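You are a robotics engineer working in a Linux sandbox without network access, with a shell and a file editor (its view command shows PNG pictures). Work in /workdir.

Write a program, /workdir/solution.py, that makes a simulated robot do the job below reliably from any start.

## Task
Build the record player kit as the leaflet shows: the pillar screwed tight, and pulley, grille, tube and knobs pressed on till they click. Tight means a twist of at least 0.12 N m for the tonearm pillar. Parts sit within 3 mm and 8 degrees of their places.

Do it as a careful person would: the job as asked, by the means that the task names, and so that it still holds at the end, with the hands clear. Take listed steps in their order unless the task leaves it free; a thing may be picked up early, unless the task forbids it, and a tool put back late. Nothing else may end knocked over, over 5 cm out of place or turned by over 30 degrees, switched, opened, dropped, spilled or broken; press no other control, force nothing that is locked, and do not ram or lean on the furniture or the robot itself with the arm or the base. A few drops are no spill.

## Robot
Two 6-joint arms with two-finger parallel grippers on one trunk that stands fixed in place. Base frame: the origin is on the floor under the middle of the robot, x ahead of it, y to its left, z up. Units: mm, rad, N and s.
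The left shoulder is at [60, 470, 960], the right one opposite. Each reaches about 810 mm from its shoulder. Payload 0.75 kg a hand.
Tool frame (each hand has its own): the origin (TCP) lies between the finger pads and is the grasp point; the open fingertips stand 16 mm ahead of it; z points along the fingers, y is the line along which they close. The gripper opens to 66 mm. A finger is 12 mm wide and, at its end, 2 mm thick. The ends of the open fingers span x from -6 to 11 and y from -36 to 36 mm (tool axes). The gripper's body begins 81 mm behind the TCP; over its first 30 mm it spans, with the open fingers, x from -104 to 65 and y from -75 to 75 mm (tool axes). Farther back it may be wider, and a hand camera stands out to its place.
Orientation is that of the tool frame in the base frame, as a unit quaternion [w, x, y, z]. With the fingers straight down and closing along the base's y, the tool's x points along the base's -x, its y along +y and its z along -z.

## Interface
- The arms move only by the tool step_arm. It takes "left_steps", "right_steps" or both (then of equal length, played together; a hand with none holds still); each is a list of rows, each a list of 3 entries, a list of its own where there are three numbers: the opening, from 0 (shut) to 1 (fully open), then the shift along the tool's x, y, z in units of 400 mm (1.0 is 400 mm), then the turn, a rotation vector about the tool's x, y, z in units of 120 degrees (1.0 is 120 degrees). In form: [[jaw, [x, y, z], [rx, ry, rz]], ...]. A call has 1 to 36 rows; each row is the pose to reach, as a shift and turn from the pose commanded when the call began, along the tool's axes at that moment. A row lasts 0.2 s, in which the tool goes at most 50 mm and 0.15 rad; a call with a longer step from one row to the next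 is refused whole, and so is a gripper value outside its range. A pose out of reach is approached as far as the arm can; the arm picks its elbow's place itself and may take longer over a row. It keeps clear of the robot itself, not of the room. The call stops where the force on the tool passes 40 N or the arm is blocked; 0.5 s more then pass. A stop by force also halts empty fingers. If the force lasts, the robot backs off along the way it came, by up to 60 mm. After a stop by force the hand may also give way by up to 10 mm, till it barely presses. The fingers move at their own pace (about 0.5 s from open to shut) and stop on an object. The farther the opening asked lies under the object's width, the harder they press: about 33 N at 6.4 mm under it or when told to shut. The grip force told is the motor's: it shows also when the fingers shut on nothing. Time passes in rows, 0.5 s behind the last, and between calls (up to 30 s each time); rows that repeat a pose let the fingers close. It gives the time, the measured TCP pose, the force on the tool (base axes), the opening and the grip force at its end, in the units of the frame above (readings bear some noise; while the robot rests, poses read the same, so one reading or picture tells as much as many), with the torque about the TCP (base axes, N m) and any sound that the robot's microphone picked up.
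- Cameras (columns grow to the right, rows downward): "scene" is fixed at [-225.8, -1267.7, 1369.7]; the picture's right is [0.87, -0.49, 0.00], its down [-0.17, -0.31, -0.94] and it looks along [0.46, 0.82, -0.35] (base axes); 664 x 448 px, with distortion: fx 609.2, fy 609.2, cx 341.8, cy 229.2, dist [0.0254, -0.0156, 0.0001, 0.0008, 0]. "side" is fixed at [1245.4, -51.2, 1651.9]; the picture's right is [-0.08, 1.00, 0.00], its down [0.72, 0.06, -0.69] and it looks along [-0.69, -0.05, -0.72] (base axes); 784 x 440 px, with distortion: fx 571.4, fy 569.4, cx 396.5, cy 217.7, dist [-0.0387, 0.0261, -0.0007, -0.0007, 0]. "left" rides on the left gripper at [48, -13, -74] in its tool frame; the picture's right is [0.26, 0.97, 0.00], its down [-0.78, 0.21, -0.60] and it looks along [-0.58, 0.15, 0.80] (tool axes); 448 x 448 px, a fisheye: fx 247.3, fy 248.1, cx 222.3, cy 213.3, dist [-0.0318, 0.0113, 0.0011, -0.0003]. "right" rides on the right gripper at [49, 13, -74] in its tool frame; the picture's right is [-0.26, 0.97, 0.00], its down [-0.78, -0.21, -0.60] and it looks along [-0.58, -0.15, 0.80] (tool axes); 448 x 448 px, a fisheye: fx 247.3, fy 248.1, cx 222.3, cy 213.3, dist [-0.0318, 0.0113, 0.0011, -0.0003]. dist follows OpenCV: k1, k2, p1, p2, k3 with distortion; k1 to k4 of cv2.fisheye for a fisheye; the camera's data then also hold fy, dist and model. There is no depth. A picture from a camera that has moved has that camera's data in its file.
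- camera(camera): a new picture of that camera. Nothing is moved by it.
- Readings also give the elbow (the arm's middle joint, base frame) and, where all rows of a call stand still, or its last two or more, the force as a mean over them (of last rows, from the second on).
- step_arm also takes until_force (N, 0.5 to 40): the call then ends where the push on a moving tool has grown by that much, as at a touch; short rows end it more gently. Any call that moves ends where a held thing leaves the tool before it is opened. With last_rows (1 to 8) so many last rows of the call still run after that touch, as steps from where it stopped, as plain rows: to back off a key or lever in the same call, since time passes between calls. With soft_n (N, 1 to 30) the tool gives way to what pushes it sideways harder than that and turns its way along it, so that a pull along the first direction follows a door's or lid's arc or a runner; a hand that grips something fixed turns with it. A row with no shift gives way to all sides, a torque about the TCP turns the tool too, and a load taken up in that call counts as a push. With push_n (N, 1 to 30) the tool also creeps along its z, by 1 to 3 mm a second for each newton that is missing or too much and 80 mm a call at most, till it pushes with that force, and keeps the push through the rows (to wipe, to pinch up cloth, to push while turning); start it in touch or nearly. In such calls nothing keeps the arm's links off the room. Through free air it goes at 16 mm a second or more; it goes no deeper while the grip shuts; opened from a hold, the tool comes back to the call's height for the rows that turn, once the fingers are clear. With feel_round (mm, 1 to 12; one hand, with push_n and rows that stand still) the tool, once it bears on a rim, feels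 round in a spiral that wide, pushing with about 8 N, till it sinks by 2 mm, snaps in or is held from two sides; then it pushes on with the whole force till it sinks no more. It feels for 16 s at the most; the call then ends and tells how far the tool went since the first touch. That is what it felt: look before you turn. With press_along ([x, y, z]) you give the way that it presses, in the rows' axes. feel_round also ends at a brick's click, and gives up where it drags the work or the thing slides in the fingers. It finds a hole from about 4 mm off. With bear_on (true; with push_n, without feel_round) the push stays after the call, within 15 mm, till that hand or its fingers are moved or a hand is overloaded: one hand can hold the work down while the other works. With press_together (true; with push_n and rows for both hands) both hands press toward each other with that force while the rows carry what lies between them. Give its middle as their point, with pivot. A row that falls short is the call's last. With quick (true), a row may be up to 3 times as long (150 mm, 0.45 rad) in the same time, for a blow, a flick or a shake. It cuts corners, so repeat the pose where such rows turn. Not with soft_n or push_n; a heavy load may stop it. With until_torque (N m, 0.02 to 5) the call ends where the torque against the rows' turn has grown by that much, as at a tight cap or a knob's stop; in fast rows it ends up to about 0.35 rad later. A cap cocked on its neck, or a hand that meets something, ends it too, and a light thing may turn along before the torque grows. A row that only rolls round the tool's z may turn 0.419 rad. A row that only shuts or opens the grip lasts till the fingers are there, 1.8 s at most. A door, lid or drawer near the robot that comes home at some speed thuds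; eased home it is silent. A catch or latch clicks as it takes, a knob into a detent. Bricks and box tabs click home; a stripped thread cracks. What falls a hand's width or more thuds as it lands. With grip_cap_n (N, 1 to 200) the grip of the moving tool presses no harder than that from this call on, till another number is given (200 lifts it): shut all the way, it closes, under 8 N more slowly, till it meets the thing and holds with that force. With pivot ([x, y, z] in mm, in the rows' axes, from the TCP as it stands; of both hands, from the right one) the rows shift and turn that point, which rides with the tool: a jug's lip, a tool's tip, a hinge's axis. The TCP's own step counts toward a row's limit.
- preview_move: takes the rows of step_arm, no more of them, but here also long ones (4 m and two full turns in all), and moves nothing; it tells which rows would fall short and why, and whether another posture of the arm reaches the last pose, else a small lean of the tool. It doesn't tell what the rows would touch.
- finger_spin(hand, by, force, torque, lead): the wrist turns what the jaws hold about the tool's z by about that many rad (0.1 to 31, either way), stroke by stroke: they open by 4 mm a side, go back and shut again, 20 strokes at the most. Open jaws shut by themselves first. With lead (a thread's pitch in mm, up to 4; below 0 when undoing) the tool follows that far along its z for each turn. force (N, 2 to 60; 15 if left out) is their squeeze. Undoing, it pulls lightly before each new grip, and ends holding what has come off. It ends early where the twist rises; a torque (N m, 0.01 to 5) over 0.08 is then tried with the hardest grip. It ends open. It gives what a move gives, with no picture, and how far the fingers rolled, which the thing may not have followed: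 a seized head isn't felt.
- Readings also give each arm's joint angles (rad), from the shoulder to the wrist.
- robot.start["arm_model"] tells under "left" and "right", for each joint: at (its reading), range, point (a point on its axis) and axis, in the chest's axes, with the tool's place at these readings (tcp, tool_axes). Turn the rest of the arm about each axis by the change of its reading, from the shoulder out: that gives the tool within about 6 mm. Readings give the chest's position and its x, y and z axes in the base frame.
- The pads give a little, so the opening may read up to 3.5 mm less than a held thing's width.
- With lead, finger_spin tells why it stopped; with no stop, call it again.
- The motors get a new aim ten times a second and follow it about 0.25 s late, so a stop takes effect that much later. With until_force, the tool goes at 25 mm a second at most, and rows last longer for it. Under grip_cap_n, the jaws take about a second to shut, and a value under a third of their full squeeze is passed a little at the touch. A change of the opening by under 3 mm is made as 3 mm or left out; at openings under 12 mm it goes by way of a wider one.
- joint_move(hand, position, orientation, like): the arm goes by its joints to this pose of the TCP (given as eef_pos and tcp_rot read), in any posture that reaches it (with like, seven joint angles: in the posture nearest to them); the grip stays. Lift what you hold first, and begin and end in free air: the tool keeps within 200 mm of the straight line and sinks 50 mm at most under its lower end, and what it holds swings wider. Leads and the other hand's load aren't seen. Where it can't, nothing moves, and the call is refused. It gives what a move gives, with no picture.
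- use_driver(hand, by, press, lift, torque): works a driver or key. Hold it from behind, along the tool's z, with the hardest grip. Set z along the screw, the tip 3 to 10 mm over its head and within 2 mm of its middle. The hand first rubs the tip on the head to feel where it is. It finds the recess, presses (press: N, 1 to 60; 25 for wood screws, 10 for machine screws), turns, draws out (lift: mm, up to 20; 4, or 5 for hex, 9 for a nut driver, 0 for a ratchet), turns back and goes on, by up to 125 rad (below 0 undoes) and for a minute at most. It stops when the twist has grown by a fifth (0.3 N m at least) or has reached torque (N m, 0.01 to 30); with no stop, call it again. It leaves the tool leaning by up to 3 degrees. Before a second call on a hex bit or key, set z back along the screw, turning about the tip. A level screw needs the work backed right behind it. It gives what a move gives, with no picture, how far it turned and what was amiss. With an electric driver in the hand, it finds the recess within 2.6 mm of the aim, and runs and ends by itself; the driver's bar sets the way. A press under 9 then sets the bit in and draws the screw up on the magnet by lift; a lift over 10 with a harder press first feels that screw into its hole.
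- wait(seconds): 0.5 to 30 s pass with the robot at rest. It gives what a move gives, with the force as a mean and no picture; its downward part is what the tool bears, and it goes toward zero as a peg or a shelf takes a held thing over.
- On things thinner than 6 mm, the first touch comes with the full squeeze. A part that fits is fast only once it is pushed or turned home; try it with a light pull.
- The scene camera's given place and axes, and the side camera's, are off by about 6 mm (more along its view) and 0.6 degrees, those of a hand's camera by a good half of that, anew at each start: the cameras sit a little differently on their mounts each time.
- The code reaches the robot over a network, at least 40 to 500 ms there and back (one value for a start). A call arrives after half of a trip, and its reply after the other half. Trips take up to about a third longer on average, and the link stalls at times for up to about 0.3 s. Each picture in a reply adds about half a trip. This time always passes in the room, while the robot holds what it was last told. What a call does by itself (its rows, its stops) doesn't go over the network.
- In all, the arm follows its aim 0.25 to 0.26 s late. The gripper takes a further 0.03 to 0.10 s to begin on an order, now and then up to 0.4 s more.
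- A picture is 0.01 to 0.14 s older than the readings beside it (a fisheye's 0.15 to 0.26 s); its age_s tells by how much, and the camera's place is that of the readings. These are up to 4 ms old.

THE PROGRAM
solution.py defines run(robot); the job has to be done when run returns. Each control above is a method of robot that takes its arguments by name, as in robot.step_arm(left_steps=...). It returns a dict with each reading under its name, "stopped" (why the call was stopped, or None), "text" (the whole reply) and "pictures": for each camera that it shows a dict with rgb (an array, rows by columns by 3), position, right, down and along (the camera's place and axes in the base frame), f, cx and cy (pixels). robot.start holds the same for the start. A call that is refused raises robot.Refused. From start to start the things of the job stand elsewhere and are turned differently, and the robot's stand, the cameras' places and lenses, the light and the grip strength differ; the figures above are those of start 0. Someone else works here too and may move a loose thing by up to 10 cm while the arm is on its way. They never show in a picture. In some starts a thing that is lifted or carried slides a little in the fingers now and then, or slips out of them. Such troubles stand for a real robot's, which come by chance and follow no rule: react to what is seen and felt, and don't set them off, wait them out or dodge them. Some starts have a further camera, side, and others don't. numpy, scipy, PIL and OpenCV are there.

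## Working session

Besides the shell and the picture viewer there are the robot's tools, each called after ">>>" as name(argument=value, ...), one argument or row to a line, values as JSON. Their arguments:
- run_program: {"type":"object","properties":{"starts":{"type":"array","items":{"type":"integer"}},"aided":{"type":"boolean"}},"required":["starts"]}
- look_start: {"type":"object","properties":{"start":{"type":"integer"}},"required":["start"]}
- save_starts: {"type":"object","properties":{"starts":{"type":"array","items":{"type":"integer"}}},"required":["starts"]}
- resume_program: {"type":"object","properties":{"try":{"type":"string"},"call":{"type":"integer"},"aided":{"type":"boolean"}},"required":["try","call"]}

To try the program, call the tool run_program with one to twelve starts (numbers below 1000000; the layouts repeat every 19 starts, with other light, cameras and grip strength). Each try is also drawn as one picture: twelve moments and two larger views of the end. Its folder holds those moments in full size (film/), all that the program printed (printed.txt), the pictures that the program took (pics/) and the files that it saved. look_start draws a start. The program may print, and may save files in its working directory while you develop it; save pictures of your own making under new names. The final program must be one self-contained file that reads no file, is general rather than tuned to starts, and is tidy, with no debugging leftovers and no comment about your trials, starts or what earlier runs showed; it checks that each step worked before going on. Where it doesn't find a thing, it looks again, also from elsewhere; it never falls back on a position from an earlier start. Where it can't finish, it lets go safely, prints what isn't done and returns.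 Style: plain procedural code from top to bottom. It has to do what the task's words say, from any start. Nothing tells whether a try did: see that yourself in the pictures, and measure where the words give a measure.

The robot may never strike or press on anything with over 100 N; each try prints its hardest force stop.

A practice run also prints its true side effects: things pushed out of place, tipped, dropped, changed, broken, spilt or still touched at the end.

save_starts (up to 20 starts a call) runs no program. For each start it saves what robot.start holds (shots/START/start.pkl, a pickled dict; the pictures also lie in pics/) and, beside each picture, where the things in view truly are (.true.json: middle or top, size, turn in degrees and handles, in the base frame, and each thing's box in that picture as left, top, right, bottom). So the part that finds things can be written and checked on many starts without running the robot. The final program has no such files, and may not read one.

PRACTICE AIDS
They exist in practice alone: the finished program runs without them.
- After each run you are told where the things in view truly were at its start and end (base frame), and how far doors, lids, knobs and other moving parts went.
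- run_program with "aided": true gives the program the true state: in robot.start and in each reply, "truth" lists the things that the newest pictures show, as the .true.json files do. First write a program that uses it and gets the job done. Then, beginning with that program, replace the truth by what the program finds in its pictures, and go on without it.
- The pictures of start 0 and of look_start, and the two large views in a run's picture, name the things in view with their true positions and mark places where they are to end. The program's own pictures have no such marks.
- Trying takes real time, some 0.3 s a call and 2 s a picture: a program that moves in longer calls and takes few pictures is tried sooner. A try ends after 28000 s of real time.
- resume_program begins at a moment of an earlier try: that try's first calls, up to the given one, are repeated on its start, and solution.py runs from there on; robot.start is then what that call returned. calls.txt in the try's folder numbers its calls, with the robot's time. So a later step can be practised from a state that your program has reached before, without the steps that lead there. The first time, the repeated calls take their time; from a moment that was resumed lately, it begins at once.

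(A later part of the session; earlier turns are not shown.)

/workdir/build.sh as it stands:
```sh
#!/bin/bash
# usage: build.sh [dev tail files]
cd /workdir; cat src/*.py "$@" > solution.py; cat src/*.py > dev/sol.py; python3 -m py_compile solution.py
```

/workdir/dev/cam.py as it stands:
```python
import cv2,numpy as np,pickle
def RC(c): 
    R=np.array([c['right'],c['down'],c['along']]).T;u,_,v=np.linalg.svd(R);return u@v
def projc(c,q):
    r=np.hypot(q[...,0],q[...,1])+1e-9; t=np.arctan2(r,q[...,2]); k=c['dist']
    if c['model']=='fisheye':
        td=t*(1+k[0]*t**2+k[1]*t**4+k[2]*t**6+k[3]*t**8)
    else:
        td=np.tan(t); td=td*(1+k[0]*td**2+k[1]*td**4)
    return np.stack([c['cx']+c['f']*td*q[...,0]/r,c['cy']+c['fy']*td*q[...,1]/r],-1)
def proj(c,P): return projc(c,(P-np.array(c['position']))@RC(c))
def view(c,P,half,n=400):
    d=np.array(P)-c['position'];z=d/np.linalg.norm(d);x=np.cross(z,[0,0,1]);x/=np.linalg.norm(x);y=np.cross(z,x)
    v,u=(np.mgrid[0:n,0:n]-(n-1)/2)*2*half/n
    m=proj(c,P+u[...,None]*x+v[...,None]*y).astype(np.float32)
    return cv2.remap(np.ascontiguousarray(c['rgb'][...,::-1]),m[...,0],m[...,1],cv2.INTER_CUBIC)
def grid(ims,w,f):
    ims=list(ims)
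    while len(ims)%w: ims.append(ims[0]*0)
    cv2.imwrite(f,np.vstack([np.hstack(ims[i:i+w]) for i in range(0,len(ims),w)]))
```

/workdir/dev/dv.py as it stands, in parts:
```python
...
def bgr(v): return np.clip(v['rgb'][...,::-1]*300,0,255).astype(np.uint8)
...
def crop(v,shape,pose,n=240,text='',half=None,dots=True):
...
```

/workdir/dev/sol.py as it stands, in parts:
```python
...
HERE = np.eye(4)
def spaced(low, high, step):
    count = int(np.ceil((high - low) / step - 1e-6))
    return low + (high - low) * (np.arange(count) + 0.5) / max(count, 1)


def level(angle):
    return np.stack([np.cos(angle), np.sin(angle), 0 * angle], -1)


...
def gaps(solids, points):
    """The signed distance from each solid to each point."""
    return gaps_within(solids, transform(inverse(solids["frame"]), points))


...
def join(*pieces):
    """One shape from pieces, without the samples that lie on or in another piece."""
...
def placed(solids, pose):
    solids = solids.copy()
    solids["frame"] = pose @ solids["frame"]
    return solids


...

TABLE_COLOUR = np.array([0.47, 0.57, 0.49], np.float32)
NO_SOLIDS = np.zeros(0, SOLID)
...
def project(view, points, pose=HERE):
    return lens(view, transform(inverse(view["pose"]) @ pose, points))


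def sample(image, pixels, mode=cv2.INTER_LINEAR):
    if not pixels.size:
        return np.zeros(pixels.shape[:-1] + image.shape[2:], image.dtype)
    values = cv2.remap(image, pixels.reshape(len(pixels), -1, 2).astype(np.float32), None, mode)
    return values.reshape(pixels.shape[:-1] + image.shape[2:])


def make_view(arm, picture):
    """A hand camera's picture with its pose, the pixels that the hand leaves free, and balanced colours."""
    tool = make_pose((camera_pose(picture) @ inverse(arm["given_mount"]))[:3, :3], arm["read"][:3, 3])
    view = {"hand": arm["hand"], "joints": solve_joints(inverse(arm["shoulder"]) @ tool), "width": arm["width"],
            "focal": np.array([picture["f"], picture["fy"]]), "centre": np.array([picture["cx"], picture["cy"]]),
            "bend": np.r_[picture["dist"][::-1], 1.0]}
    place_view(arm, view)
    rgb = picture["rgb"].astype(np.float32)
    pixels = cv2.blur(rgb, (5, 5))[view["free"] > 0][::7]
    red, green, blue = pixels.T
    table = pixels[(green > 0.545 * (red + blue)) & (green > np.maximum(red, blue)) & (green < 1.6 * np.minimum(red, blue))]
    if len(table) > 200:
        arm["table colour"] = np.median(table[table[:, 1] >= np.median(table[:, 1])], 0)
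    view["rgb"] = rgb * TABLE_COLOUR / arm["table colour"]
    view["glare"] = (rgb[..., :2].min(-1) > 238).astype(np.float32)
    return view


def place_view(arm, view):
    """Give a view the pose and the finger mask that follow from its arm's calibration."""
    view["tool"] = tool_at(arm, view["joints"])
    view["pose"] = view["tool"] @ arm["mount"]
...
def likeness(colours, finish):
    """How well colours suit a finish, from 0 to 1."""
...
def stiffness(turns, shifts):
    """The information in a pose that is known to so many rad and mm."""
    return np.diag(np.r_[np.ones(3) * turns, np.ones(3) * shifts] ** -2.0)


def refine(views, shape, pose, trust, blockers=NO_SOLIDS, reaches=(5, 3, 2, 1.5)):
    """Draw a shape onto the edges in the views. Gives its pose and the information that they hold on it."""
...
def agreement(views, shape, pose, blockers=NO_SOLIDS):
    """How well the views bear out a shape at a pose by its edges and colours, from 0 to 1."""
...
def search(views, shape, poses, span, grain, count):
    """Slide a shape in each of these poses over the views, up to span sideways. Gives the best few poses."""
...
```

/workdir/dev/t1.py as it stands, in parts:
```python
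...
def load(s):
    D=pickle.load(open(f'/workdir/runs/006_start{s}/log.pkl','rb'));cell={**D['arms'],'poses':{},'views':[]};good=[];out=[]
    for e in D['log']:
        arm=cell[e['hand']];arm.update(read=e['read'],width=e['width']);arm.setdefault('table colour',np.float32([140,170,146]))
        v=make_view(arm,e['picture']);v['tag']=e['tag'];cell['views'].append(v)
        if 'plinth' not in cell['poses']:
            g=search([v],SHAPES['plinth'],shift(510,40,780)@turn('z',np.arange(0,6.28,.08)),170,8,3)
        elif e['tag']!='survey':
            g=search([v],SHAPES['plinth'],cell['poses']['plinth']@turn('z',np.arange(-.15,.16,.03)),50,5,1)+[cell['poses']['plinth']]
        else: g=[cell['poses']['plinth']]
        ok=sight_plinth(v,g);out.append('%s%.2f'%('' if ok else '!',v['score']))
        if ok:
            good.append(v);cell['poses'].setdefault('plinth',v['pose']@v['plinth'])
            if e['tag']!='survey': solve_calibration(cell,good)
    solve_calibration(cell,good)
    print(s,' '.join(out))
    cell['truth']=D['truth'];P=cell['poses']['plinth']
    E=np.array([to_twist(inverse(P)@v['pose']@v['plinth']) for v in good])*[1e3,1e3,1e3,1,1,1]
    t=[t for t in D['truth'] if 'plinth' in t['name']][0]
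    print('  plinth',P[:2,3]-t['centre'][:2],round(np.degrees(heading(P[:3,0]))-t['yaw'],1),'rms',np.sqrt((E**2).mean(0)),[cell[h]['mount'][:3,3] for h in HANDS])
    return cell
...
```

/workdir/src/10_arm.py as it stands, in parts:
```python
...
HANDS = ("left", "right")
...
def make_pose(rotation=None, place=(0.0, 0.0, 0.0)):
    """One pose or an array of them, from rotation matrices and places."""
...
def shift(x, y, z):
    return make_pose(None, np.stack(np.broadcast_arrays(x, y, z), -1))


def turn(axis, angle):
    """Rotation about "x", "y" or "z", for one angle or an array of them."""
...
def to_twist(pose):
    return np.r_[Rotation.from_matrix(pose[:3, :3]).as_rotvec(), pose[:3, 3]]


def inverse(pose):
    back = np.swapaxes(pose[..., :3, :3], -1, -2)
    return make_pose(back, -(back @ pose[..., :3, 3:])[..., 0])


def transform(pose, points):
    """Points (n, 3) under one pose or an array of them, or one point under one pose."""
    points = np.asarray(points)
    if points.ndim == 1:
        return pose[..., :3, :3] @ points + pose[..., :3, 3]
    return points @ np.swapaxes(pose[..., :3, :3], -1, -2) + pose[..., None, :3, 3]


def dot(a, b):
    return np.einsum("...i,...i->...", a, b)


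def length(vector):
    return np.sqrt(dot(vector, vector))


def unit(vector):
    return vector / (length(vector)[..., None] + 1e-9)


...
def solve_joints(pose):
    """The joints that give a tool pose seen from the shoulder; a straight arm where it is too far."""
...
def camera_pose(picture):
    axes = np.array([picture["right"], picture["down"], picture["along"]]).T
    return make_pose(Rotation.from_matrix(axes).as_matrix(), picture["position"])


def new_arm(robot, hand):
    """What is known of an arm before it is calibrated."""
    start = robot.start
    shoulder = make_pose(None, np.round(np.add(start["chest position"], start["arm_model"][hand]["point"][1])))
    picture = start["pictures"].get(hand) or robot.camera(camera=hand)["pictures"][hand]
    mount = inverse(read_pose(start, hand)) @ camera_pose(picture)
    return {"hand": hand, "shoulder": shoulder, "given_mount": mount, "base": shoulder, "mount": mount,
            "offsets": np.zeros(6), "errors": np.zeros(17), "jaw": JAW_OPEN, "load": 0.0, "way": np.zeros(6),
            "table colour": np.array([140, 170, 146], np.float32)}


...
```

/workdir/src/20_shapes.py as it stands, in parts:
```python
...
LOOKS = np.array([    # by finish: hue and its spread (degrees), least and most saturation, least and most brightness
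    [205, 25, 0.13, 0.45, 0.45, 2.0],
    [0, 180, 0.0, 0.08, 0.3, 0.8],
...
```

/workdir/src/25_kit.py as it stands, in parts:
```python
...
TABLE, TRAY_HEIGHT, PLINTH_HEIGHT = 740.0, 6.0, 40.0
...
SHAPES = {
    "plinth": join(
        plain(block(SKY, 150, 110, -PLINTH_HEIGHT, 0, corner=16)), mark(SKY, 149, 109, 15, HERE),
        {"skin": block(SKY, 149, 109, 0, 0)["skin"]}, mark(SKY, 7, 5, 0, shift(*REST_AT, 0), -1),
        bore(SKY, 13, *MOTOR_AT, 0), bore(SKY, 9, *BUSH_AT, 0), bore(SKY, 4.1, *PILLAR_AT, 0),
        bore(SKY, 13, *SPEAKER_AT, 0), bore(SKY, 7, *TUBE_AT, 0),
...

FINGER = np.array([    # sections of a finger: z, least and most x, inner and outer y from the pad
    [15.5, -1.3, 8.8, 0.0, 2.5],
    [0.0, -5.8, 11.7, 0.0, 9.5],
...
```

View /workdir/v/a.png

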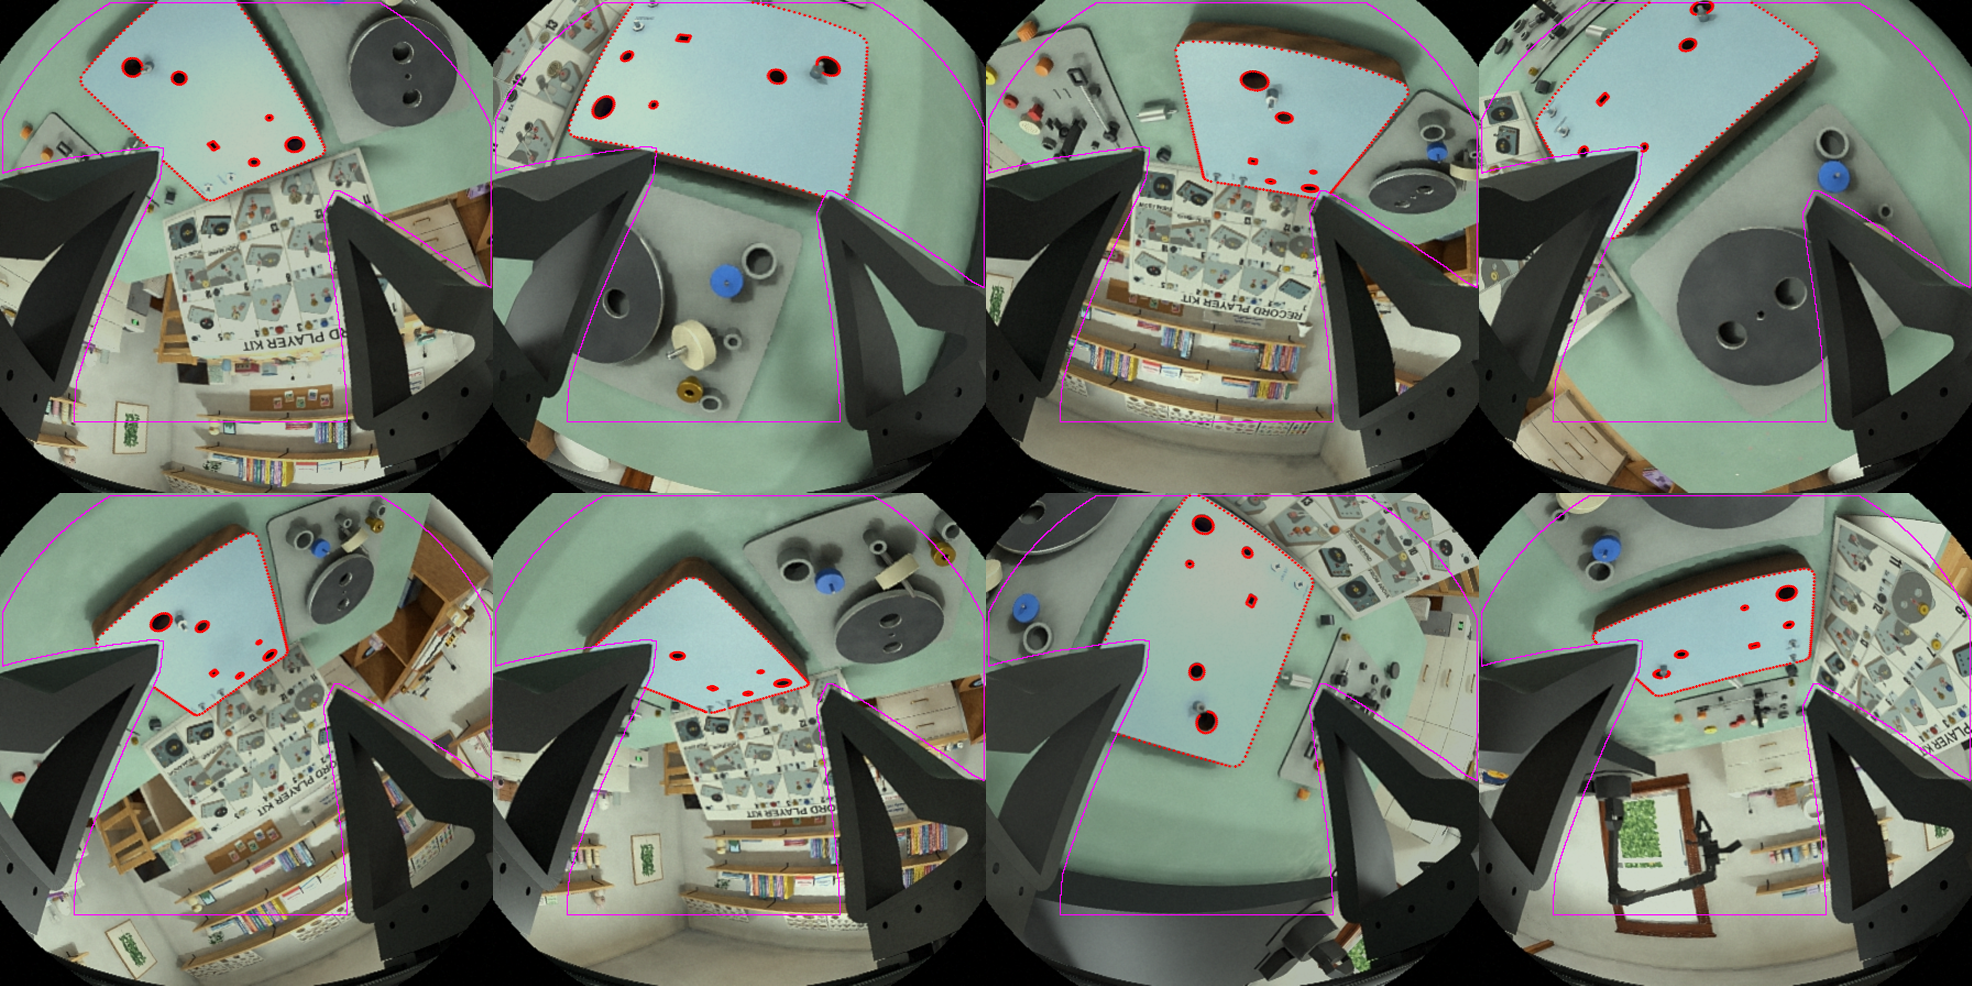

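```bash
cd /workdir && export OMP_NUM_THREADS=1 && sed -i 's/\[205, 25, 0.13, 0.45, 0.45, 2.0\]/[205, 180, 0.0, 0.45, 0.58, 2.0]/' src/20_shapes.py && ./build.sh dev/tail_collect.py && python3 dev/t1.py 20 21 22 23 24 25 26 28 29 | cut -c1-170 && cat > dev/t2.py <<'E'
from dv import *
for s in (20,21,22,23,24):
    cell=pickle.load(open(f'/workdir/dev/cell{s}.pkl','rb'));D=pickle.load(open(f'/workdir/runs/006_start{s}/log.pkl','rb'))
    pl=[t for t in cell['truth'] if 'platter' in t['name']][0]['centre'];rs=[t for t in cell['truth'] if 'rest' in t['name']][0]['centre']
    G=np.mgrid[260:370:10,-450:450:10,740:741].reshape(3,-1).T;T=np.vstack([np.mgrid[-170:-100:5,-100:100:10,746:747].reshape(3,-1).T+[*pl[:2],0],np.mgrid[-170:80:10,-130:40:10,746:747].reshape(3,-1).T+[*rs[:2],0]])
    for h in HANDS:
        o=[]
        for v,e in zip(cell['views'],D['log']):
            if v['hand']!=h: continue
            r=[]
            for P in(G,T):
                px=project(v,P);ok=sample(v['free'],px,0)>0;c=np.median(sample(e['picture']['rgb'],px)[ok],0) if ok.sum()>60 else np.ones(3)*np.nan;r+=[c[0]/c[1],c[2]/c[1],c[1]]
            o.append(r)
        print(s,h,'table',*np.nanpercentile(o,[5,50,95],axis=0).T[:3],'tray',*np.nanpercentile(o,[5,50,95],axis=0).T[3:])
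E
python3 dev/t2.py
```

```text
20 0.78 0.83 0.74 0.84 0.77 0.75 0.80 0.78 0.68 0.78 0.89 0.87 0.80 !0.66 !0.81 !0.69 !0.83 !0.00 !0.46 !0.00 0.79 0.77 0.82 0.76 0.89 0.84 0.77 0.85 0.71 0.79 0.83 0.89 
  plinth [5.11 1.17] -0.2 rms [2.11 1.81 1.32 0.51 1.05 0.67] [array([ 52.67, -14.07, -77.13]), array([ 50.67,  12.93, -78.71])]
21 0.84 0.86 0.82 0.81 0.85 0.82 0.83 0.81 0.77 0.73 0.83 0.85 0.88 0.83 !0.59 !0.00 !0.82 !0.00 !0.00 !0.00 0.59 0.76 0.79 0.77 0.80 0.72 0.76 0.79 0.74 0.58 0.74 0.80 0
  plinth [-3.38  0.54] -0.0 rms [3.97 4.69 2.13 0.99 0.64 1.05] [array([ 43.84, -11.26, -72.23]), array([ 47.58,  12.76, -75.18])]
22 0.77 0.75 0.79 0.81 0.82 0.78 0.81 0.76 0.71 0.78 0.84 !0.80 0.76 !0.63 !0.59 !0.00 !0.84 !0.00 !0.00 !0.00 0.81 0.78 0.81 0.75 0.89 0.85 0.87 0.87 0.74 0.78 0.85 0.89
  plinth [ 1.06 -3.92] -0.7 rms [2.25 2.4  1.85 0.51 0.48 0.51] [array([ 41.87, -11.79, -68.92]), array([ 48.88,  12.31, -76.96])]
23 0.78 0.80 0.73 0.79 0.77 0.84 0.82 0.83 0.60 0.54 0.72 0.90 0.81 !0.71 !0.85 !0.33 !0.63 !0.00 !0.00 !0.00 0.57 0.68 0.79 0.74 0.80 0.53 0.78 0.77 0.66 0.59 0.73 0.76 
  plinth [3.16 2.07] 0.8 rms [4.46 4.28 1.92 0.67 0.59 0.6 ] [array([ 51.03, -11.55, -79.4 ]), array([ 49.43,  15.09, -73.79])]
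24 0.79 0.83 0.78 0.82 0.81 0.77 0.64 0.88 0.74 0.74 0.79 0.84 0.71 0.48 0.84 0.78 0.90 !0.00 !0.62 !0.00 0.55 0.76 0.74 0.80 0.76 0.64 0.84 0.77 !0.09 0.72 0.72 !0.84 0.
  plinth [-3.53 -6.7 ] -1.0 rms [3.26 2.66 4.76 1.74 4.03 0.5 ] [array([ 48.67, -12.57, -71.48]), array([ 52.6 ,  12.85, -69.33])]
25 0.71 0.75 0.78 0.73 0.73 0.75 0.80 0.73 !0.56 0.62 0.76 0.85 0.78 !0.43 !0.53 !0.00 !0.66 !0.00 !0.00 !0.00 0.72 0.77 0.81 0.74 0.79 0.75 0.80 0.81 0.74 0.60 0.68 0.76
  plinth [ 5.62 -8.05] -1.8 rms [4.01 5.04 4.   1.24 0.95 0.72] [array([ 46.49, -14.15, -74.99]), array([ 50.48,  14.63, -67.64])]
26 0.72 0.81 0.74 0.73 0.73 0.79 0.54 0.74 !0.56 0.62 0.74 !0.84 0.77 !0.00 !0.56 !0.00 !0.51 !0.00 !0.00 !0.00 0.71 0.74 0.77 0.74 0.81 0.78 0.64 0.75 0.70 0.64 0.74 0.7
  plinth [-0.43 -1.8 ] 0.3 rms [3.42 2.77 2.3  0.51 0.41 0.62] [array([ 49.73, -10.1 , -75.61]), array([ 48.6 ,  12.56, -76.81])]
28 0.77 0.82 0.80 0.75 0.84 0.77 0.73 0.78 !0.69 0.73 0.72 0.83 0.73 0.48 0.88 0.80 0.84 !0.00 !0.81 !0.00 0.62 0.81 0.80 0.80 0.77 0.78 0.76 0.81 !0.69 0.66 0.82 0.74 0.
  plinth [ 1.52 -1.18] 0.2 rms [2.   2.33 2.4  0.48 0.7  0.64] [array([ 53.05, -13.61, -75.31]), array([ 48.03,  14.71, -79.24])]
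29 0.78 0.80 0.78 0.79 0.76 0.74 0.81 0.83 !0.57 0.64 0.76 0.83 !0.79 !0.00 !0.74 !0.00 !0.56 !0.00 !0.00 !0.00 0.80 0.80 0.83 0.81 0.77 0.77 0.85 0.80 0.61 0.61 0.71 0.6
  plinth [-5.62 -1.2 ] -0.3 rms [4.04 2.64 4.44 0.58 0.98 0.9 ] [array([ 49.69, -13.12, -71.48]), array([ 51.8 ,  18.74, -75.39])]
3.637777328491211
20 left table [0.87 0.87 0.87] [0.9  0.9  0.91] [201. 220. 236.] tray [0.97 0.98 1.02] [0.93 0.94 0.95] [149.4 194.5 209.3]
20 right table [0.81 0.81 0.81] [0.93 0.93 0.94] [163.5 188.  201.2] tray [0.91 0.92 0.93] [0.96 0.97 0.98] [151.7  170.   190.85]
21 left table [0.85 0.86 0.87] [0.93 0.93 0.94] [181. 195. 221.] tray [0.91 0.97 1.  ] [0.9  1.   1.05] [113.2 139.5 172.3]
21 right table [0.88 0.88 0.89] [0.89 0.9  0.9 ] [155.6 170.  186.8] tray [0.97 1.01 1.02] [0.94 0.95 1.02] [109.65 152.5  176.55]
22 left table [0.99 0.99 0.99] [0.82 0.82 0.83] [145.6 155.  160.8] tray [1.12 1.13 1.14] [0.84 0.85 0.87] [114.  134.  146.4]
22 right table [0.94 0.94 0.95] [0.86 0.86 0.87] [142.8 161.  187.4] tray [1.06 1.07 1.1 ] [0.89 0.91 0.92] [121.4 157.  173. ]
23 left table [0.85 0.85 0.87] [0.9  0.9  0.93] [164.8 192.5 207.2] tray [0.96 0.96 0.99] [0.94 0.95 0.95] [151.8 185.  196.6]
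23 right table [0.9 0.9 0.9] [0.87 0.87 0.88] [176.9 189.  205.4] tray [1.01 1.02 1.05] [0.91 0.92 0.93] [166.45 187.   199.1 ]
24 left table [0.87 0.88 0.88] [0.87 0.88 0.89] [168.07 201.5  228.45] tray [0.99 0.99 1.03] [0.91 0.92 0.94] [145.2  170.75 196.92]
24 right table [0.82 0.82 0.83] [0.89 0.89 0.9 ] [171.65 189.5  203.9 ] tray [0.93 0.93 0.97] [0.92 0.95 0.96] [156.95 171.25 198.5 ]
```

```bash
cd /workdir && export OMP_NUM_THREADS=1 && cat > dev/t2.py <<'E'
from dv import *
ims=[]
for s in (20,21,22,23,24,25,26,28,29):
    cell=pickle.load(open(f'/workdir/dev/cell{s}.pkl','rb'));P=cell['poses']['plinth']
    if s in(23,24):
      for v in cell['views']:
        if v['score']>.35:
            W=v['plinth weight'];C=np.linalg.inv(W.T@W)
            e=to_twist(inverse(v['tool'])@P@inverse(v['plinth'])@inverse(cell[v['hand']]['mount']))*[1e3,1e3,1e3,1,1,1]
            chi=np.sqrt(np.mean((W@to_twist(inverse(v['pose']@v['plinth'])@P))**2))
            if np.trace(C[3:,3:])<4 and (v['hand']=='left')==(s==23): print(s,v['hand'][0],v['tag'][0],'%.2f %.1f'%(v['score'],chi),e.round(1),v['joints'].round(1))
    for h in HANDS:
        V=[v for v in cell['views'] if v['hand']==h];v=dict(V[0],rgb=np.median([v['rgb'] for v in V],0)*1.5);o=[]
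        for y in(-33,33):
            z,x=np.mgrid[25:-15:-.2,-12:18:.2];im=cv2.remap(bgr(v),project(v,np.stack([x,x*0+y,z],-1),v['tool']),None,cv2.INTER_CUBIC)
            cv2.polylines(im,[np.int32([[(x+12)*5,(25-z)*5] for x,z in((-5.8,0),(-1.3,15.5),(8.8,15.5),(11.7,0))])],False,(0,0,255));o.append(im)
        ims.append(np.hstack(o))
grid(ims,6,'/workdir/v/a.png')
E
python3 dev/t2.py
```

```text
23 l f 0.78 0.6 [-2.2  0.8  1.1 -0.7 -0.9 -0.5] [-0.7  0.4  1.   0.   1.3 -0. ]
23 l c 0.80 0.6 [ 1.6  0.9  0.4 -0.3  0.4  0.5] [-0.7  0.4  1.7 -0.3  0.5 -1.8]
23 l c 0.73 0.7 [-1.8 -0.8  0.7  0.1  0.3 -0. ] [-0.5  1.   0.4 -0.5  1.8 -1.3]
23 l c 0.79 1.0 [-2.4  3.   0.2 -0.3  0.  -0.6] [-1.3  0.8  0.8  0.7  1.7 -0.7]
23 l c 0.77 0.9 [ 2.9 -1.8 -1.7  0.2  0.1  0.4] [-1.1  0.1  1.9  0.7  0.8  0.1]
23 l c 0.84 0.5 [-1.4 -2.5  0.6  0.7 -0.4  0.6] [-0.6 -0.   2.2 -0.6  0.5  1.3]
23 l c 0.82 0.8 [-2.9  3.1 -2.8 -0.5 -1.  -1.6] [-0.2  0.6  1.1 -0.7  1.3  1.9]
23 l c 0.83 0.4 [0.4 0.2 1.1 0.3 0.1 0.1] [-1.2  0.7  0.9  0.5  1.6  2. ]
23 l s 0.60 1.5 [-20.2   0.2   8.2  -0.3  -3.8  -2.6] [-0.7  1.1  0.4  0.   1.  -0.2]
23 l s 0.54 0.6 [ 0.5  1.4 -0.1 -0.4 -0.4  0.1] [-0.8  1.   0.4  0.   1.5 -1.3]
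23 l s 0.72 0.4 [ 0.3  0.1 -1.4 -0.2 -0.1  0. ] [-0.9  0.8  0.9  0.   1.5 -0.4]
23 l s 0.90 0.2 [-2.4 -0.5  0.4  0.1 -0.4 -0.5] [-0.7  0.4  1.5  0.   1.2 -1.2]
23 l s 0.81 0.2 [ 1.2  1.3  0.7 -0.4  0.1 -0. ] [-0.6  0.7  1.  -0.   1.4 -0.1]
24 r f 0.55 1.0 [ 0.2 -8.4  0.7  1.8  0.1  1. ] [ 0.7  0.5  1.  -0.   1.3  0. ]
24 r c 0.76 1.3 [-1.1  2.2  0.5  0.6 -0.5 -0.9] [ 0.5  0.4  1.4  0.4  1.  -1.8]
24 r c 0.74 1.5 [5.  2.  1.4 0.7 0.9 0.8] [ 1.1  0.8  0.7 -0.5  1.4 -1.8]
24 r c 0.80 1.5 [-1.7 -3.5 -2.1 -0.   0.   0.8] [ 0.8  0.   2.  -0.1  0.4 -0.8]
24 r c 0.76 20.1 [ -1.8   9.5 -17.6   0.1  15.6   7.6] [ 0.4  1.   0.4  0.5  1.8 -0.6]
24 r c 0.64 1.2 [ 3.3  1.1  0.7 -0.1 -0.2  0.2] [ 1.2  0.6  1.3 -0.7  1.   1.6]
24 r c 0.84 0.8 [-1.8  1.2 -2.4 -0.2 -0.2  0.7] [ 1.2  1.   0.4 -0.5  1.7  1.8]
24 r c 0.77 2.2 [-5.   1.5 -4.3 -1.3 -3.2  0.2] [0.4 0.9 0.6 0.6 1.5 1.9]
24 r s 0.72 10.4 [ -3.3  -3.2 -10.4   6.3   6.5   0.7] [0.8 1.  0.4 0.  1.5 0.3]
24 r s 0.72 1.1 [ 3.   0.1  3.6 -0.3  1.  -0.6] [ 0.9  0.8  0.9 -0.   1.5  1.4]
24 r s 0.73 1.2 [ 1.  -4.9  4.7  2.  -0.4 -1.8] [ 0.6  0.7  1.  -0.   1.5  1.1]
```

View /workdir/v/a.png

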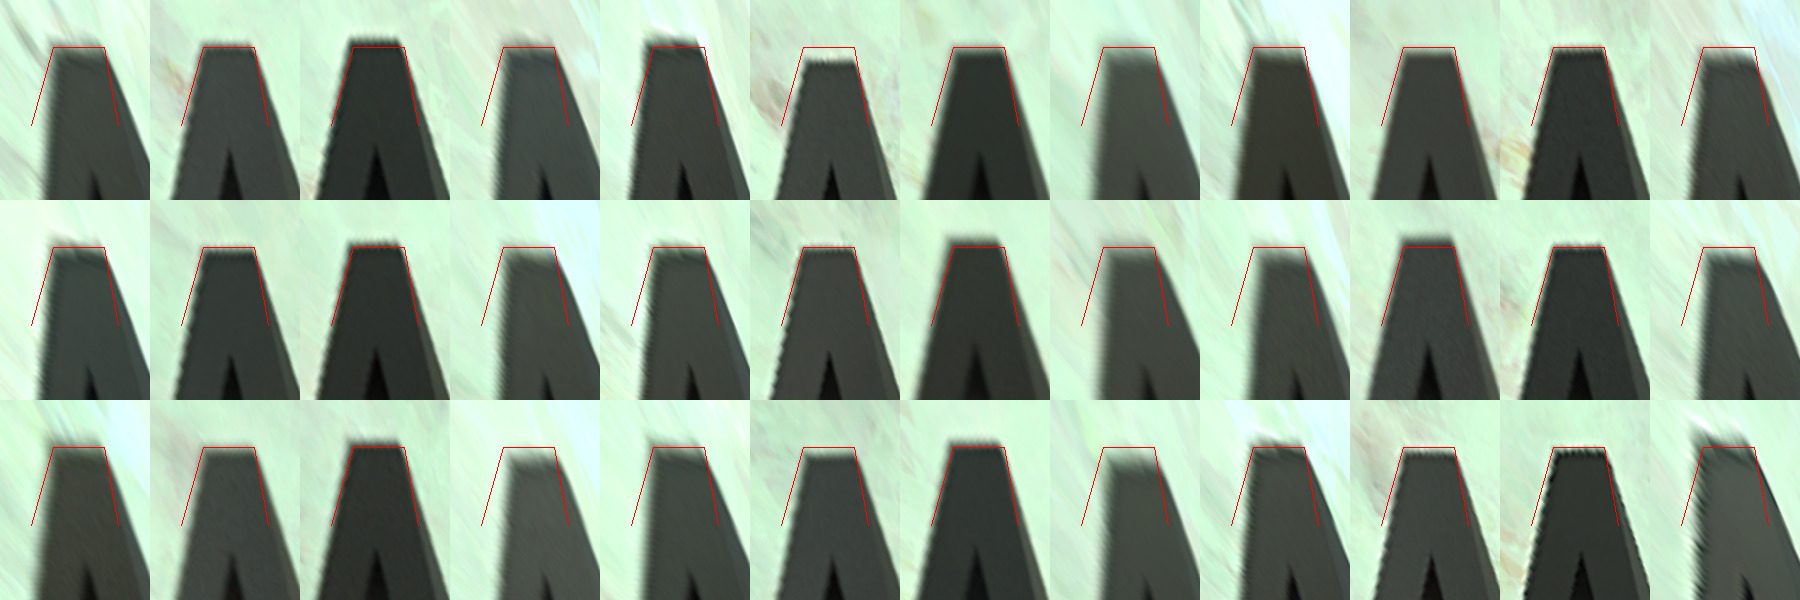

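```bash
cd /workdir && export OMP_NUM_THREADS=1 && cat > ed.py <<'E'
def rep(f,a,b,n=1):
    f='/workdir/src/'+f if not f.startswith('/') else f
    import glob;f=glob.glob(f+'*')[0]
    s=open(f).read();assert s.count(a)>=1,('missing',a[:60]);assert n==0 or s.count(a)==n,('many',s.count(a),a[:60]);open(f,'w').write(s.replace(a,b))
def fn(name,new):
    """replace top-level def by name in any src file"""
    import glob,re
    for f in sorted(glob.glob('/workdir/src/*.py')):
        s=open(f).read();m=re.search(r'^def '+name+r'\(.*?(?=\n\n\n|\Z)',s,re.S|re.M)
        if m:
            t=s[:m.start()]+new.strip('\n')+s[m.end():] if new.strip() else s[:m.start()-3]+s[m.end():]
            open(f,'w').write(t.rstrip('\n')+'\n');return
    raise KeyError(name)
E
python3 - <<'E'
from ed import *
fn('make_view','''
def make_view(arm, picture):
    """A hand camera's picture with its pose, the pixels that the hand leaves free, and colours balanced on the table."""
    tool = make_pose((camera_pose(picture) @ inverse(arm["given_mount"]))[:3, :3], arm["read"][:3, 3])
    view = {"hand": arm["hand"], "joints": solve_joints(inverse(arm["shoulder"]) @ tool), "width": arm["width"],
            "focal": np.array([picture["f"], picture["fy"]]), "centre": np.array([picture["cx"], picture["cy"]]),
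            "bend": np.r_[picture["dist"][::-1], 1.0]}
    place_view(arm, view)
    rgb = picture["rgb"].astype(np.float32)
    pixels = project(view, FIELD[::3, ::3])
    gains = TABLE_COLOUR / (sample(cv2.blur(rgb, (5, 5)), pixels)[sample(view["free"], pixels) > 0] + 1)
    if "tint" not in arm:
        greenness = (gains[:, 0] + gains[:, 2]) / gains[:, 1]
        arm["tint"] = np.median((gains / gains[:, 1:2])[greenness > np.median(greenness)], 0)
    table = np.abs(gains / gains[:, 1:2] - arm["tint"]).max(1) < 0.04
    if table.sum() > 50:
        arm["gain"] = np.percentile(gains[table, 1], 40)
    view["rgb"] = rgb * np.float32(arm["tint"] * arm["gain"])
    view["glare"] = (rgb[..., :2].min(-1) > 238).astype(np.float32)
    return view
''')
rep('10','''"table colour": np.array([140, 170, 146], np.float32)''','''"gain": 0.003''')
rep('30','''TABLE_COLOUR = np.array([0.47, 0.57, 0.49], np.float32)''','''TABLE_COLOUR = np.array([0.502, 0.57, 0.545], np.float32)
FIELD = np.stack(np.meshgrid(np.arange(200, 800, 4.0), np.arange(-600, 680, 4.0), [TABLE + 14], indexing="ij"), -1)[:, :, 0]''')
E
cat > src/45_finding.py <<'E'


# ---------------------------------------------------------------- finding things

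def shape_of(name):
    return SHAPES[name.rstrip(" 12")]


def obstacles(cell, without=()):
    """The solids of all things whose poses are known."""
    return np.concatenate([NO_SOLIDS] + [placed(shape_of(name)["solids"], pose)
                                         for name, pose in cell["poses"].items() if name not in without])


def near(solids, place, distance):
    return solids[gaps(solids, place[None])[:, 0] < distance]


def middle(name, pose):
    hull = shape_of(name)["hull"]
    return transform(pose, (hull.min(0) + hull.max(0)) / 2)


def lowest(name, pose):
    return transform(pose, shape_of(name)["hull"])[..., 2].min(-1)


def floor_at(cell, place):
    """The height of the table, tray or plinth at a place."""
    return max([TABLE] + [pose[2, 3] for name, pose in cell["poses"].items() if name in ("left tray", "right tray", "plinth")
                          and np.all(np.abs(transform(inverse(pose), place))[:2] < SHAPES[name]["solids"]["half"][0, :2])])


def best_views(views, place, radius, count):
    """The views that show a place best, from different sides."""
    ring = place + radius * level(np.arange(8) * np.pi / 4)
    sights = np.array([view["pose"][:3, 3] for view in views]) - place
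    worth = np.array([sample(view["free"], project(view, np.vstack([ring, place]))).mean() ** 3 for view in views])
    worth *= np.minimum(unit(sights)[:, 2], 0.8) ** 2 / length(sights)
    chosen = []
    while len(chosen) < count and worth.max() > 0.0004:
        chosen.append(worth.argmax())
        worth *= np.minimum(length(unit(sights) - unit(sights[chosen[-1]])) / 0.5, 1)
    return [views[index] for index in chosen]


def resting_poses(name, place, floor):
    """The ways in which a part may lie at a place."""
    step = min(0.3, 7 / length(shape_of(name)["hull"] - middle(name, HERE)).max())
    poses = []
    for tilt, spin in np.radians(RESTS.get(name, ROUND_RESTS)):
        share = 1.0 if name in RESTS else max(np.sin(tilt), 0.01)
        poses.append(turn("z", spaced(0, 2 * np.pi, step / share)) @ turn("y", tilt) @ turn("z", spin))
    poses = np.concatenate(poses)
    poses[:, :3, 3] = np.c_[(place - middle(name, poses))[:, :2], floor - lowest(name, poses)]
    return poses


def likely_places(cell, name, views, count):
    """Where the views show the part's main finish and some edges, off the things that are known."""
    finish = shape_of(name)["solids"]["finish"][0]
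    alike, busy, total = np.zeros((3,) + FIELD.shape[:2], np.float32)
    for view in views:
        pixels, sight = project(view, FIELD), view["pose"][:3, 3] - FIELD
        weight = sample(view["free"], pixels) * (150 * sight[..., 2] / dot(sight, sight)) ** 3
        contrast = cv2.morphologyEx(view["rgb"], cv2.MORPH_GRADIENT, np.ones((5, 5)))
        alike += weight * likeness(sample(view["rgb"], pixels), finish)
        busy += weight * np.clip(sample(contrast, pixels).max(-1) / 0.15 - 0.4, 0, 1)
        total += weight
    heat = np.prod([cv2.GaussianBlur(layer / (total + 0.02), (0, 0), 1.8) for layer in (alike, busy)], 0)
    others, places = obstacles(cell, (name, "left tray", "right tray")), []
    while len(places) < count and heat.max() > 0.02:
        place = FIELD.reshape(-1, 3)[heat.argmax()]
        taken = len(near(others, place, 2)) > 0
        heat[length(FIELD - place) < (10 if taken else 26)] = 0
        places += [] if taken else [place]
    return places


def judge(cell, name, views, pose):
    """How well the views bear out a part at a pose where it must neither float nor run into other things."""
    others = near(obstacles(cell, (name,)), middle(name, pose), 150)
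    hull = transform(pose, shape_of(name)["hull"])
    sunk = max(TABLE - hull[:, 2].min(), -gaps(others, hull).min(initial=0))
    floating = hull[:, 2].min() - floor_at(cell, middle(name, pose)) - (14 if name == "platter" else 0)
    return agreement(views, shape_of(name), pose, others) * np.clip(1.5 - sunk / 6, 0, 1) * np.clip(2 - floating / 14, 0, 1)


def find_at(cell, name, views, place, span=20):
    """The best pose of a part near a place, with its score."""
    shape = shape_of(name)
    radius = length(shape["hull"] - middle(name, HERE)).max()
    views = best_views(views, place, radius, 3)
    if not views:
        return 0.0, None
    floor = floor_at(cell, place) + {"platter": 14, "tonearm": 6}.get(name, 1)
    others = near(obstacles(cell, (name,)), place, radius + 80)
    guesses = search(views, shape, resting_poses(name, place, floor), span, 2.0 if radius < 50 else 3.0, 4)
    poses = [refine(views, shape, guess, stiffness(0.3, 8), others, (6, 4, 3, 2, 1.5))[0] for guess in guesses]
    return max(((judge(cell, name, views, pose), pose) for pose in poses), key=lambda found: found[0])


def find(cell, name, views):
    """The best pose of a part anywhere in the views, with its score."""
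    best = 0.0, None
    for place in likely_places(cell, name, views, 12):
        best = max(best, find_at(cell, name, views, place, 90 if name in ("tonearm", "platter") else 20),
                   key=lambda found: found[0])
        if best[0] > SURE:
            break
    return best


def find_tray(cell, name, views):
    side = 1 if name == "left tray" else -1
    place = np.array([550, cell["poses"]["plinth"][1, 3] + 310 * side, TABLE + TRAY_HEIGHT])
    views = [view for view in views if view["pose"][1, 3] * side > 0] or views
    guesses = search(best_views(views, place, 120, 5), SHAPES[name], shift(*place) @ turn("z", np.arange(-0.5, 0.5, 0.04)), 110, 6, 1)
    trust = stiffness([1e-4, 1e-4, 0.1], [10, 10, 0.01])
    pose = refine(views, SHAPES[name], guesses[0], trust, obstacles(cell, (name,)), (8, 5, 3, 2))[0]
    return agreement(views, SHAPES[name], pose), pose
E
cat >> src/25_kit.py <<'E'
E
python3 - <<'E'
from ed import *
rep('25','''
FINGER = np.array''','''ROUND_RESTS = [(tilt, 0) for tilt in (0, 22, 46, 68, 88, 110, 134, 180)]    # tilt and spin in degrees
RESTS = {"platter": [(0, 0)], "tonearm": [(0, 0), (180, 0)], "rest": [(0, 0), (90, 0), (90, 90)],
         "cartridge": [(0, 0), (80, 0), (80, 90), (180, 0)]}
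SURE = 0.55

FINGER = np.array''')
E
./build.sh dev/tail_collect.py; python3 dev/t1.py 20 21 22 23 24 25 26 28 29 >/dev/null
cat > dev/t3.py <<'E'
from dv import *
ORDER=['platter','adapter','idler','motor','bush','knob 1','knob 2','cartridge','pulley','grille','hub','tonearm','rest','speaker','tube','counterweight','pillar']
TN={'speaker':'small speaker','tonearm':'tonearm','motor':'small motor','tube':'amplifier tube'}
def truth_of(T,n):
    r=[t for t in T if (t['name']==TN[n] if n in TN else n.split()[0] in t['name'])];return r[0] if r and 'knob' not in n else None
if __name__=='__main__':
  ims=[]
  for s in map(int,sys.argv[1:]):
    cell=pickle.load(open(f'/workdir/dev/cell{s}.pkl','rb'));V=[v for v in cell['views'] if v['joints'][2]>.5];o=[];t0=time.time()
    tp=truth_of(cell['truth'],'plinth');W=shift(*tp['centre'][:2],780)@turn('z',np.radians(tp['yaw']))@inverse(cell['poses']['plinth'])
    for n in('left tray','right tray'):
        sc,cell['poses'][n]=find_tray(cell,n,V);o.append('%.2f'%sc)
    for n in ORDER:
        t=time.time();sc,p=find(cell,n,V);tr=truth_of(cell['truth'],n)
        if p is None: o.append(n+' NONE');ims.append(np.zeros((120,120,3),np.uint8));continue
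        cell['poses'][n]=p;m=middle(n,p);e=length(transform(W,m)-tr['centre']) if tr else 0;tilt=np.degrees(np.arccos(p[2,2]))
        bad=tr and (e>12 or (abs(tilt-tr['tilt'])>8 and n!='counterweight'))
        o.append('%s %.2f'%(n[:4],sc)+(' !!e%.0f t%.0f/%d'%(e,tilt,tr['tilt']) if bad else ''))
        ims.append(crop(best_views(V,m,20,1)[0],shape_of(n),p,120,'%.2f'%sc))
    print(s,'%.0fs'%(time.time()-t0),' '.join(o));pickle.dump(cell,open(f'/workdir/dev/found{s}.pkl','wb'))
  grid(ims,len(ORDER),f'/workdir/v/d{sys.argv[1]}.png')
E
python3 dev/t3.py 20 21 22 23 & python3 dev/t3.py 24 25 26 28 29; wait; python3 -c "
import cv2,numpy as np;cv2.imwrite('v/a.png',np.vstack([cv2.imread(f'v/d{s}.png') for s in(20,24)]))"
```

```text
20 51s 0.29 0.23 plat 0.48 adap 0.43 !!e4 t174/6 idle 0.70 moto 0.35 bush 0.62 knob 0.41 knob 0.41 cart 0.25 !!e174 t100/0 pull 0.28 !!e792 t45/0 gril 0.43 !!e742 t53/0 hub 0.42 tone 0.34 rest 0.44 spea 0.39 !!e12 t168/0 tube 0.36 coun 0.56 pill 0.29
21 48s 0.27 0.18 plat 0.50 adap 0.45 idle 0.58 moto 0.36 bush 0.65 knob 0.49 knob 0.49 cart 0.32 pull 0.23 !!e810 t137/0 gril 0.68 !!e731 t41/0 hub 0.58 tone 0.32 !!e3 t179/0 rest 0.46 spea 0.22 !!e723 t31/0 tube 0.37 coun 0.44 pill 0.29
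22 52s 0.22 0.22 plat 0.47 adap 0.63 idle 0.56 !!e3 t177/0 moto 0.26 bush 0.48 knob 0.55 knob 0.55 cart 0.44 !!e4 t9/0 pull 0.41 gril 0.49 !!e667 t39/0 hub 0.42 tone 0.39 rest 0.55 spea 0.42 tube 0.43 coun 0.51 !!e74 t177/101 pill 0.31 !!e17 t64/90
23 49s 0.30 0.21 plat 0.48 adap 0.43 !!e2 t180/0 idle 0.65 moto 0.42 bush 0.57 knob 0.64 knob 0.64 cart 0.31 pull 0.30 !!e3 t180/0 gril 0.44 !!e767 t86/0 hub 0.46 tone 0.38 !!e2 t180/0 rest 0.44 spea 0.20 !!e95 t168/0 tube 0.21 !!e262 t79/92 coun 0.46 pill 0.25 !!e504 t46/79
24 57s 0.28 0.16 plat 0.50 adap 0.58 idle 0.49 !!e1 t174/0 moto 0.39 bush 0.46 knob 0.43 knob 0.43 cart 0.24 pull 0.21 !!e799 t51/0 gril 0.59 !!e685 t139/0 hub 0.55 tone 0.31 !!e2 t179/0 rest 0.46 spea 0.33 !!e10 t169/0 tube 0.32 !!e4 t80/91 coun 0.39 pill 0.23 !!e133 t50/90
25 44s 0.20 0.22 plat 0.43 adap 0.58 idle 0.69 moto 0.16 bush 0.48 knob 0.56 knob 0.56 cart 0.50 pull 0.33 !!e316 t102/90 gril 0.62 !!e5 t179/0 hub 0.61 !!e6 t136/44 tone 0.34 rest 0.20 !!e586 t93/0 spea 0.41 tube 0.43 coun 0.51 !!e105 t7/63 pill 0.26 !!e396 t23/90
26 47s 0.23 0.18 plat 0.44 adap 0.37 !!e3 t161/16 idle 0.60 moto 0.29 bush 0.47 knob 0.66 knob 0.45 cart 0.35 pull 0.38 !!e3 t180/0 gril 0.73 !!e776 t43/0 hub 0.61 tone 0.35 !!e4 t178/0 rest 0.45 spea 0.27 !!e244 t65/0 tube 0.43 coun 0.53 pill 0.25 !!e468 t136/90
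28 48s 0.22 0.22 plat 0.47 adap 0.56 idle 0.65 !!e2 t177/0 moto 0.33 bush 0.59 knob 0.53 knob 0.53 cart 0.41 !!e3 t13/0 pull 0.30 !!e740 t58/0 gril 0.66 !!e738 t157/0 hub 0.43 !!e2 t31/0 tone 0.34 !!e3 t175/0 rest 0.54 spea 0.49 tube 0.40 coun 0.39 pill 0.30
29 40s 0.20 0.20 plat 0.51 adap 0.54 idle 0.73 moto 0.40 bush 0.58 knob 0.48 knob 0.45 cart 0.46 pull 0.31 !!e826 t30/0 gril 0.42 !!e713 t34/0 hub 0.38 tone 0.40 rest 0.58 spea 0.37 !!e305 t48/0 tube 0.29 !!e137 t102/92 coun 0.57 !!e108 t5/0 pill 0.33
```

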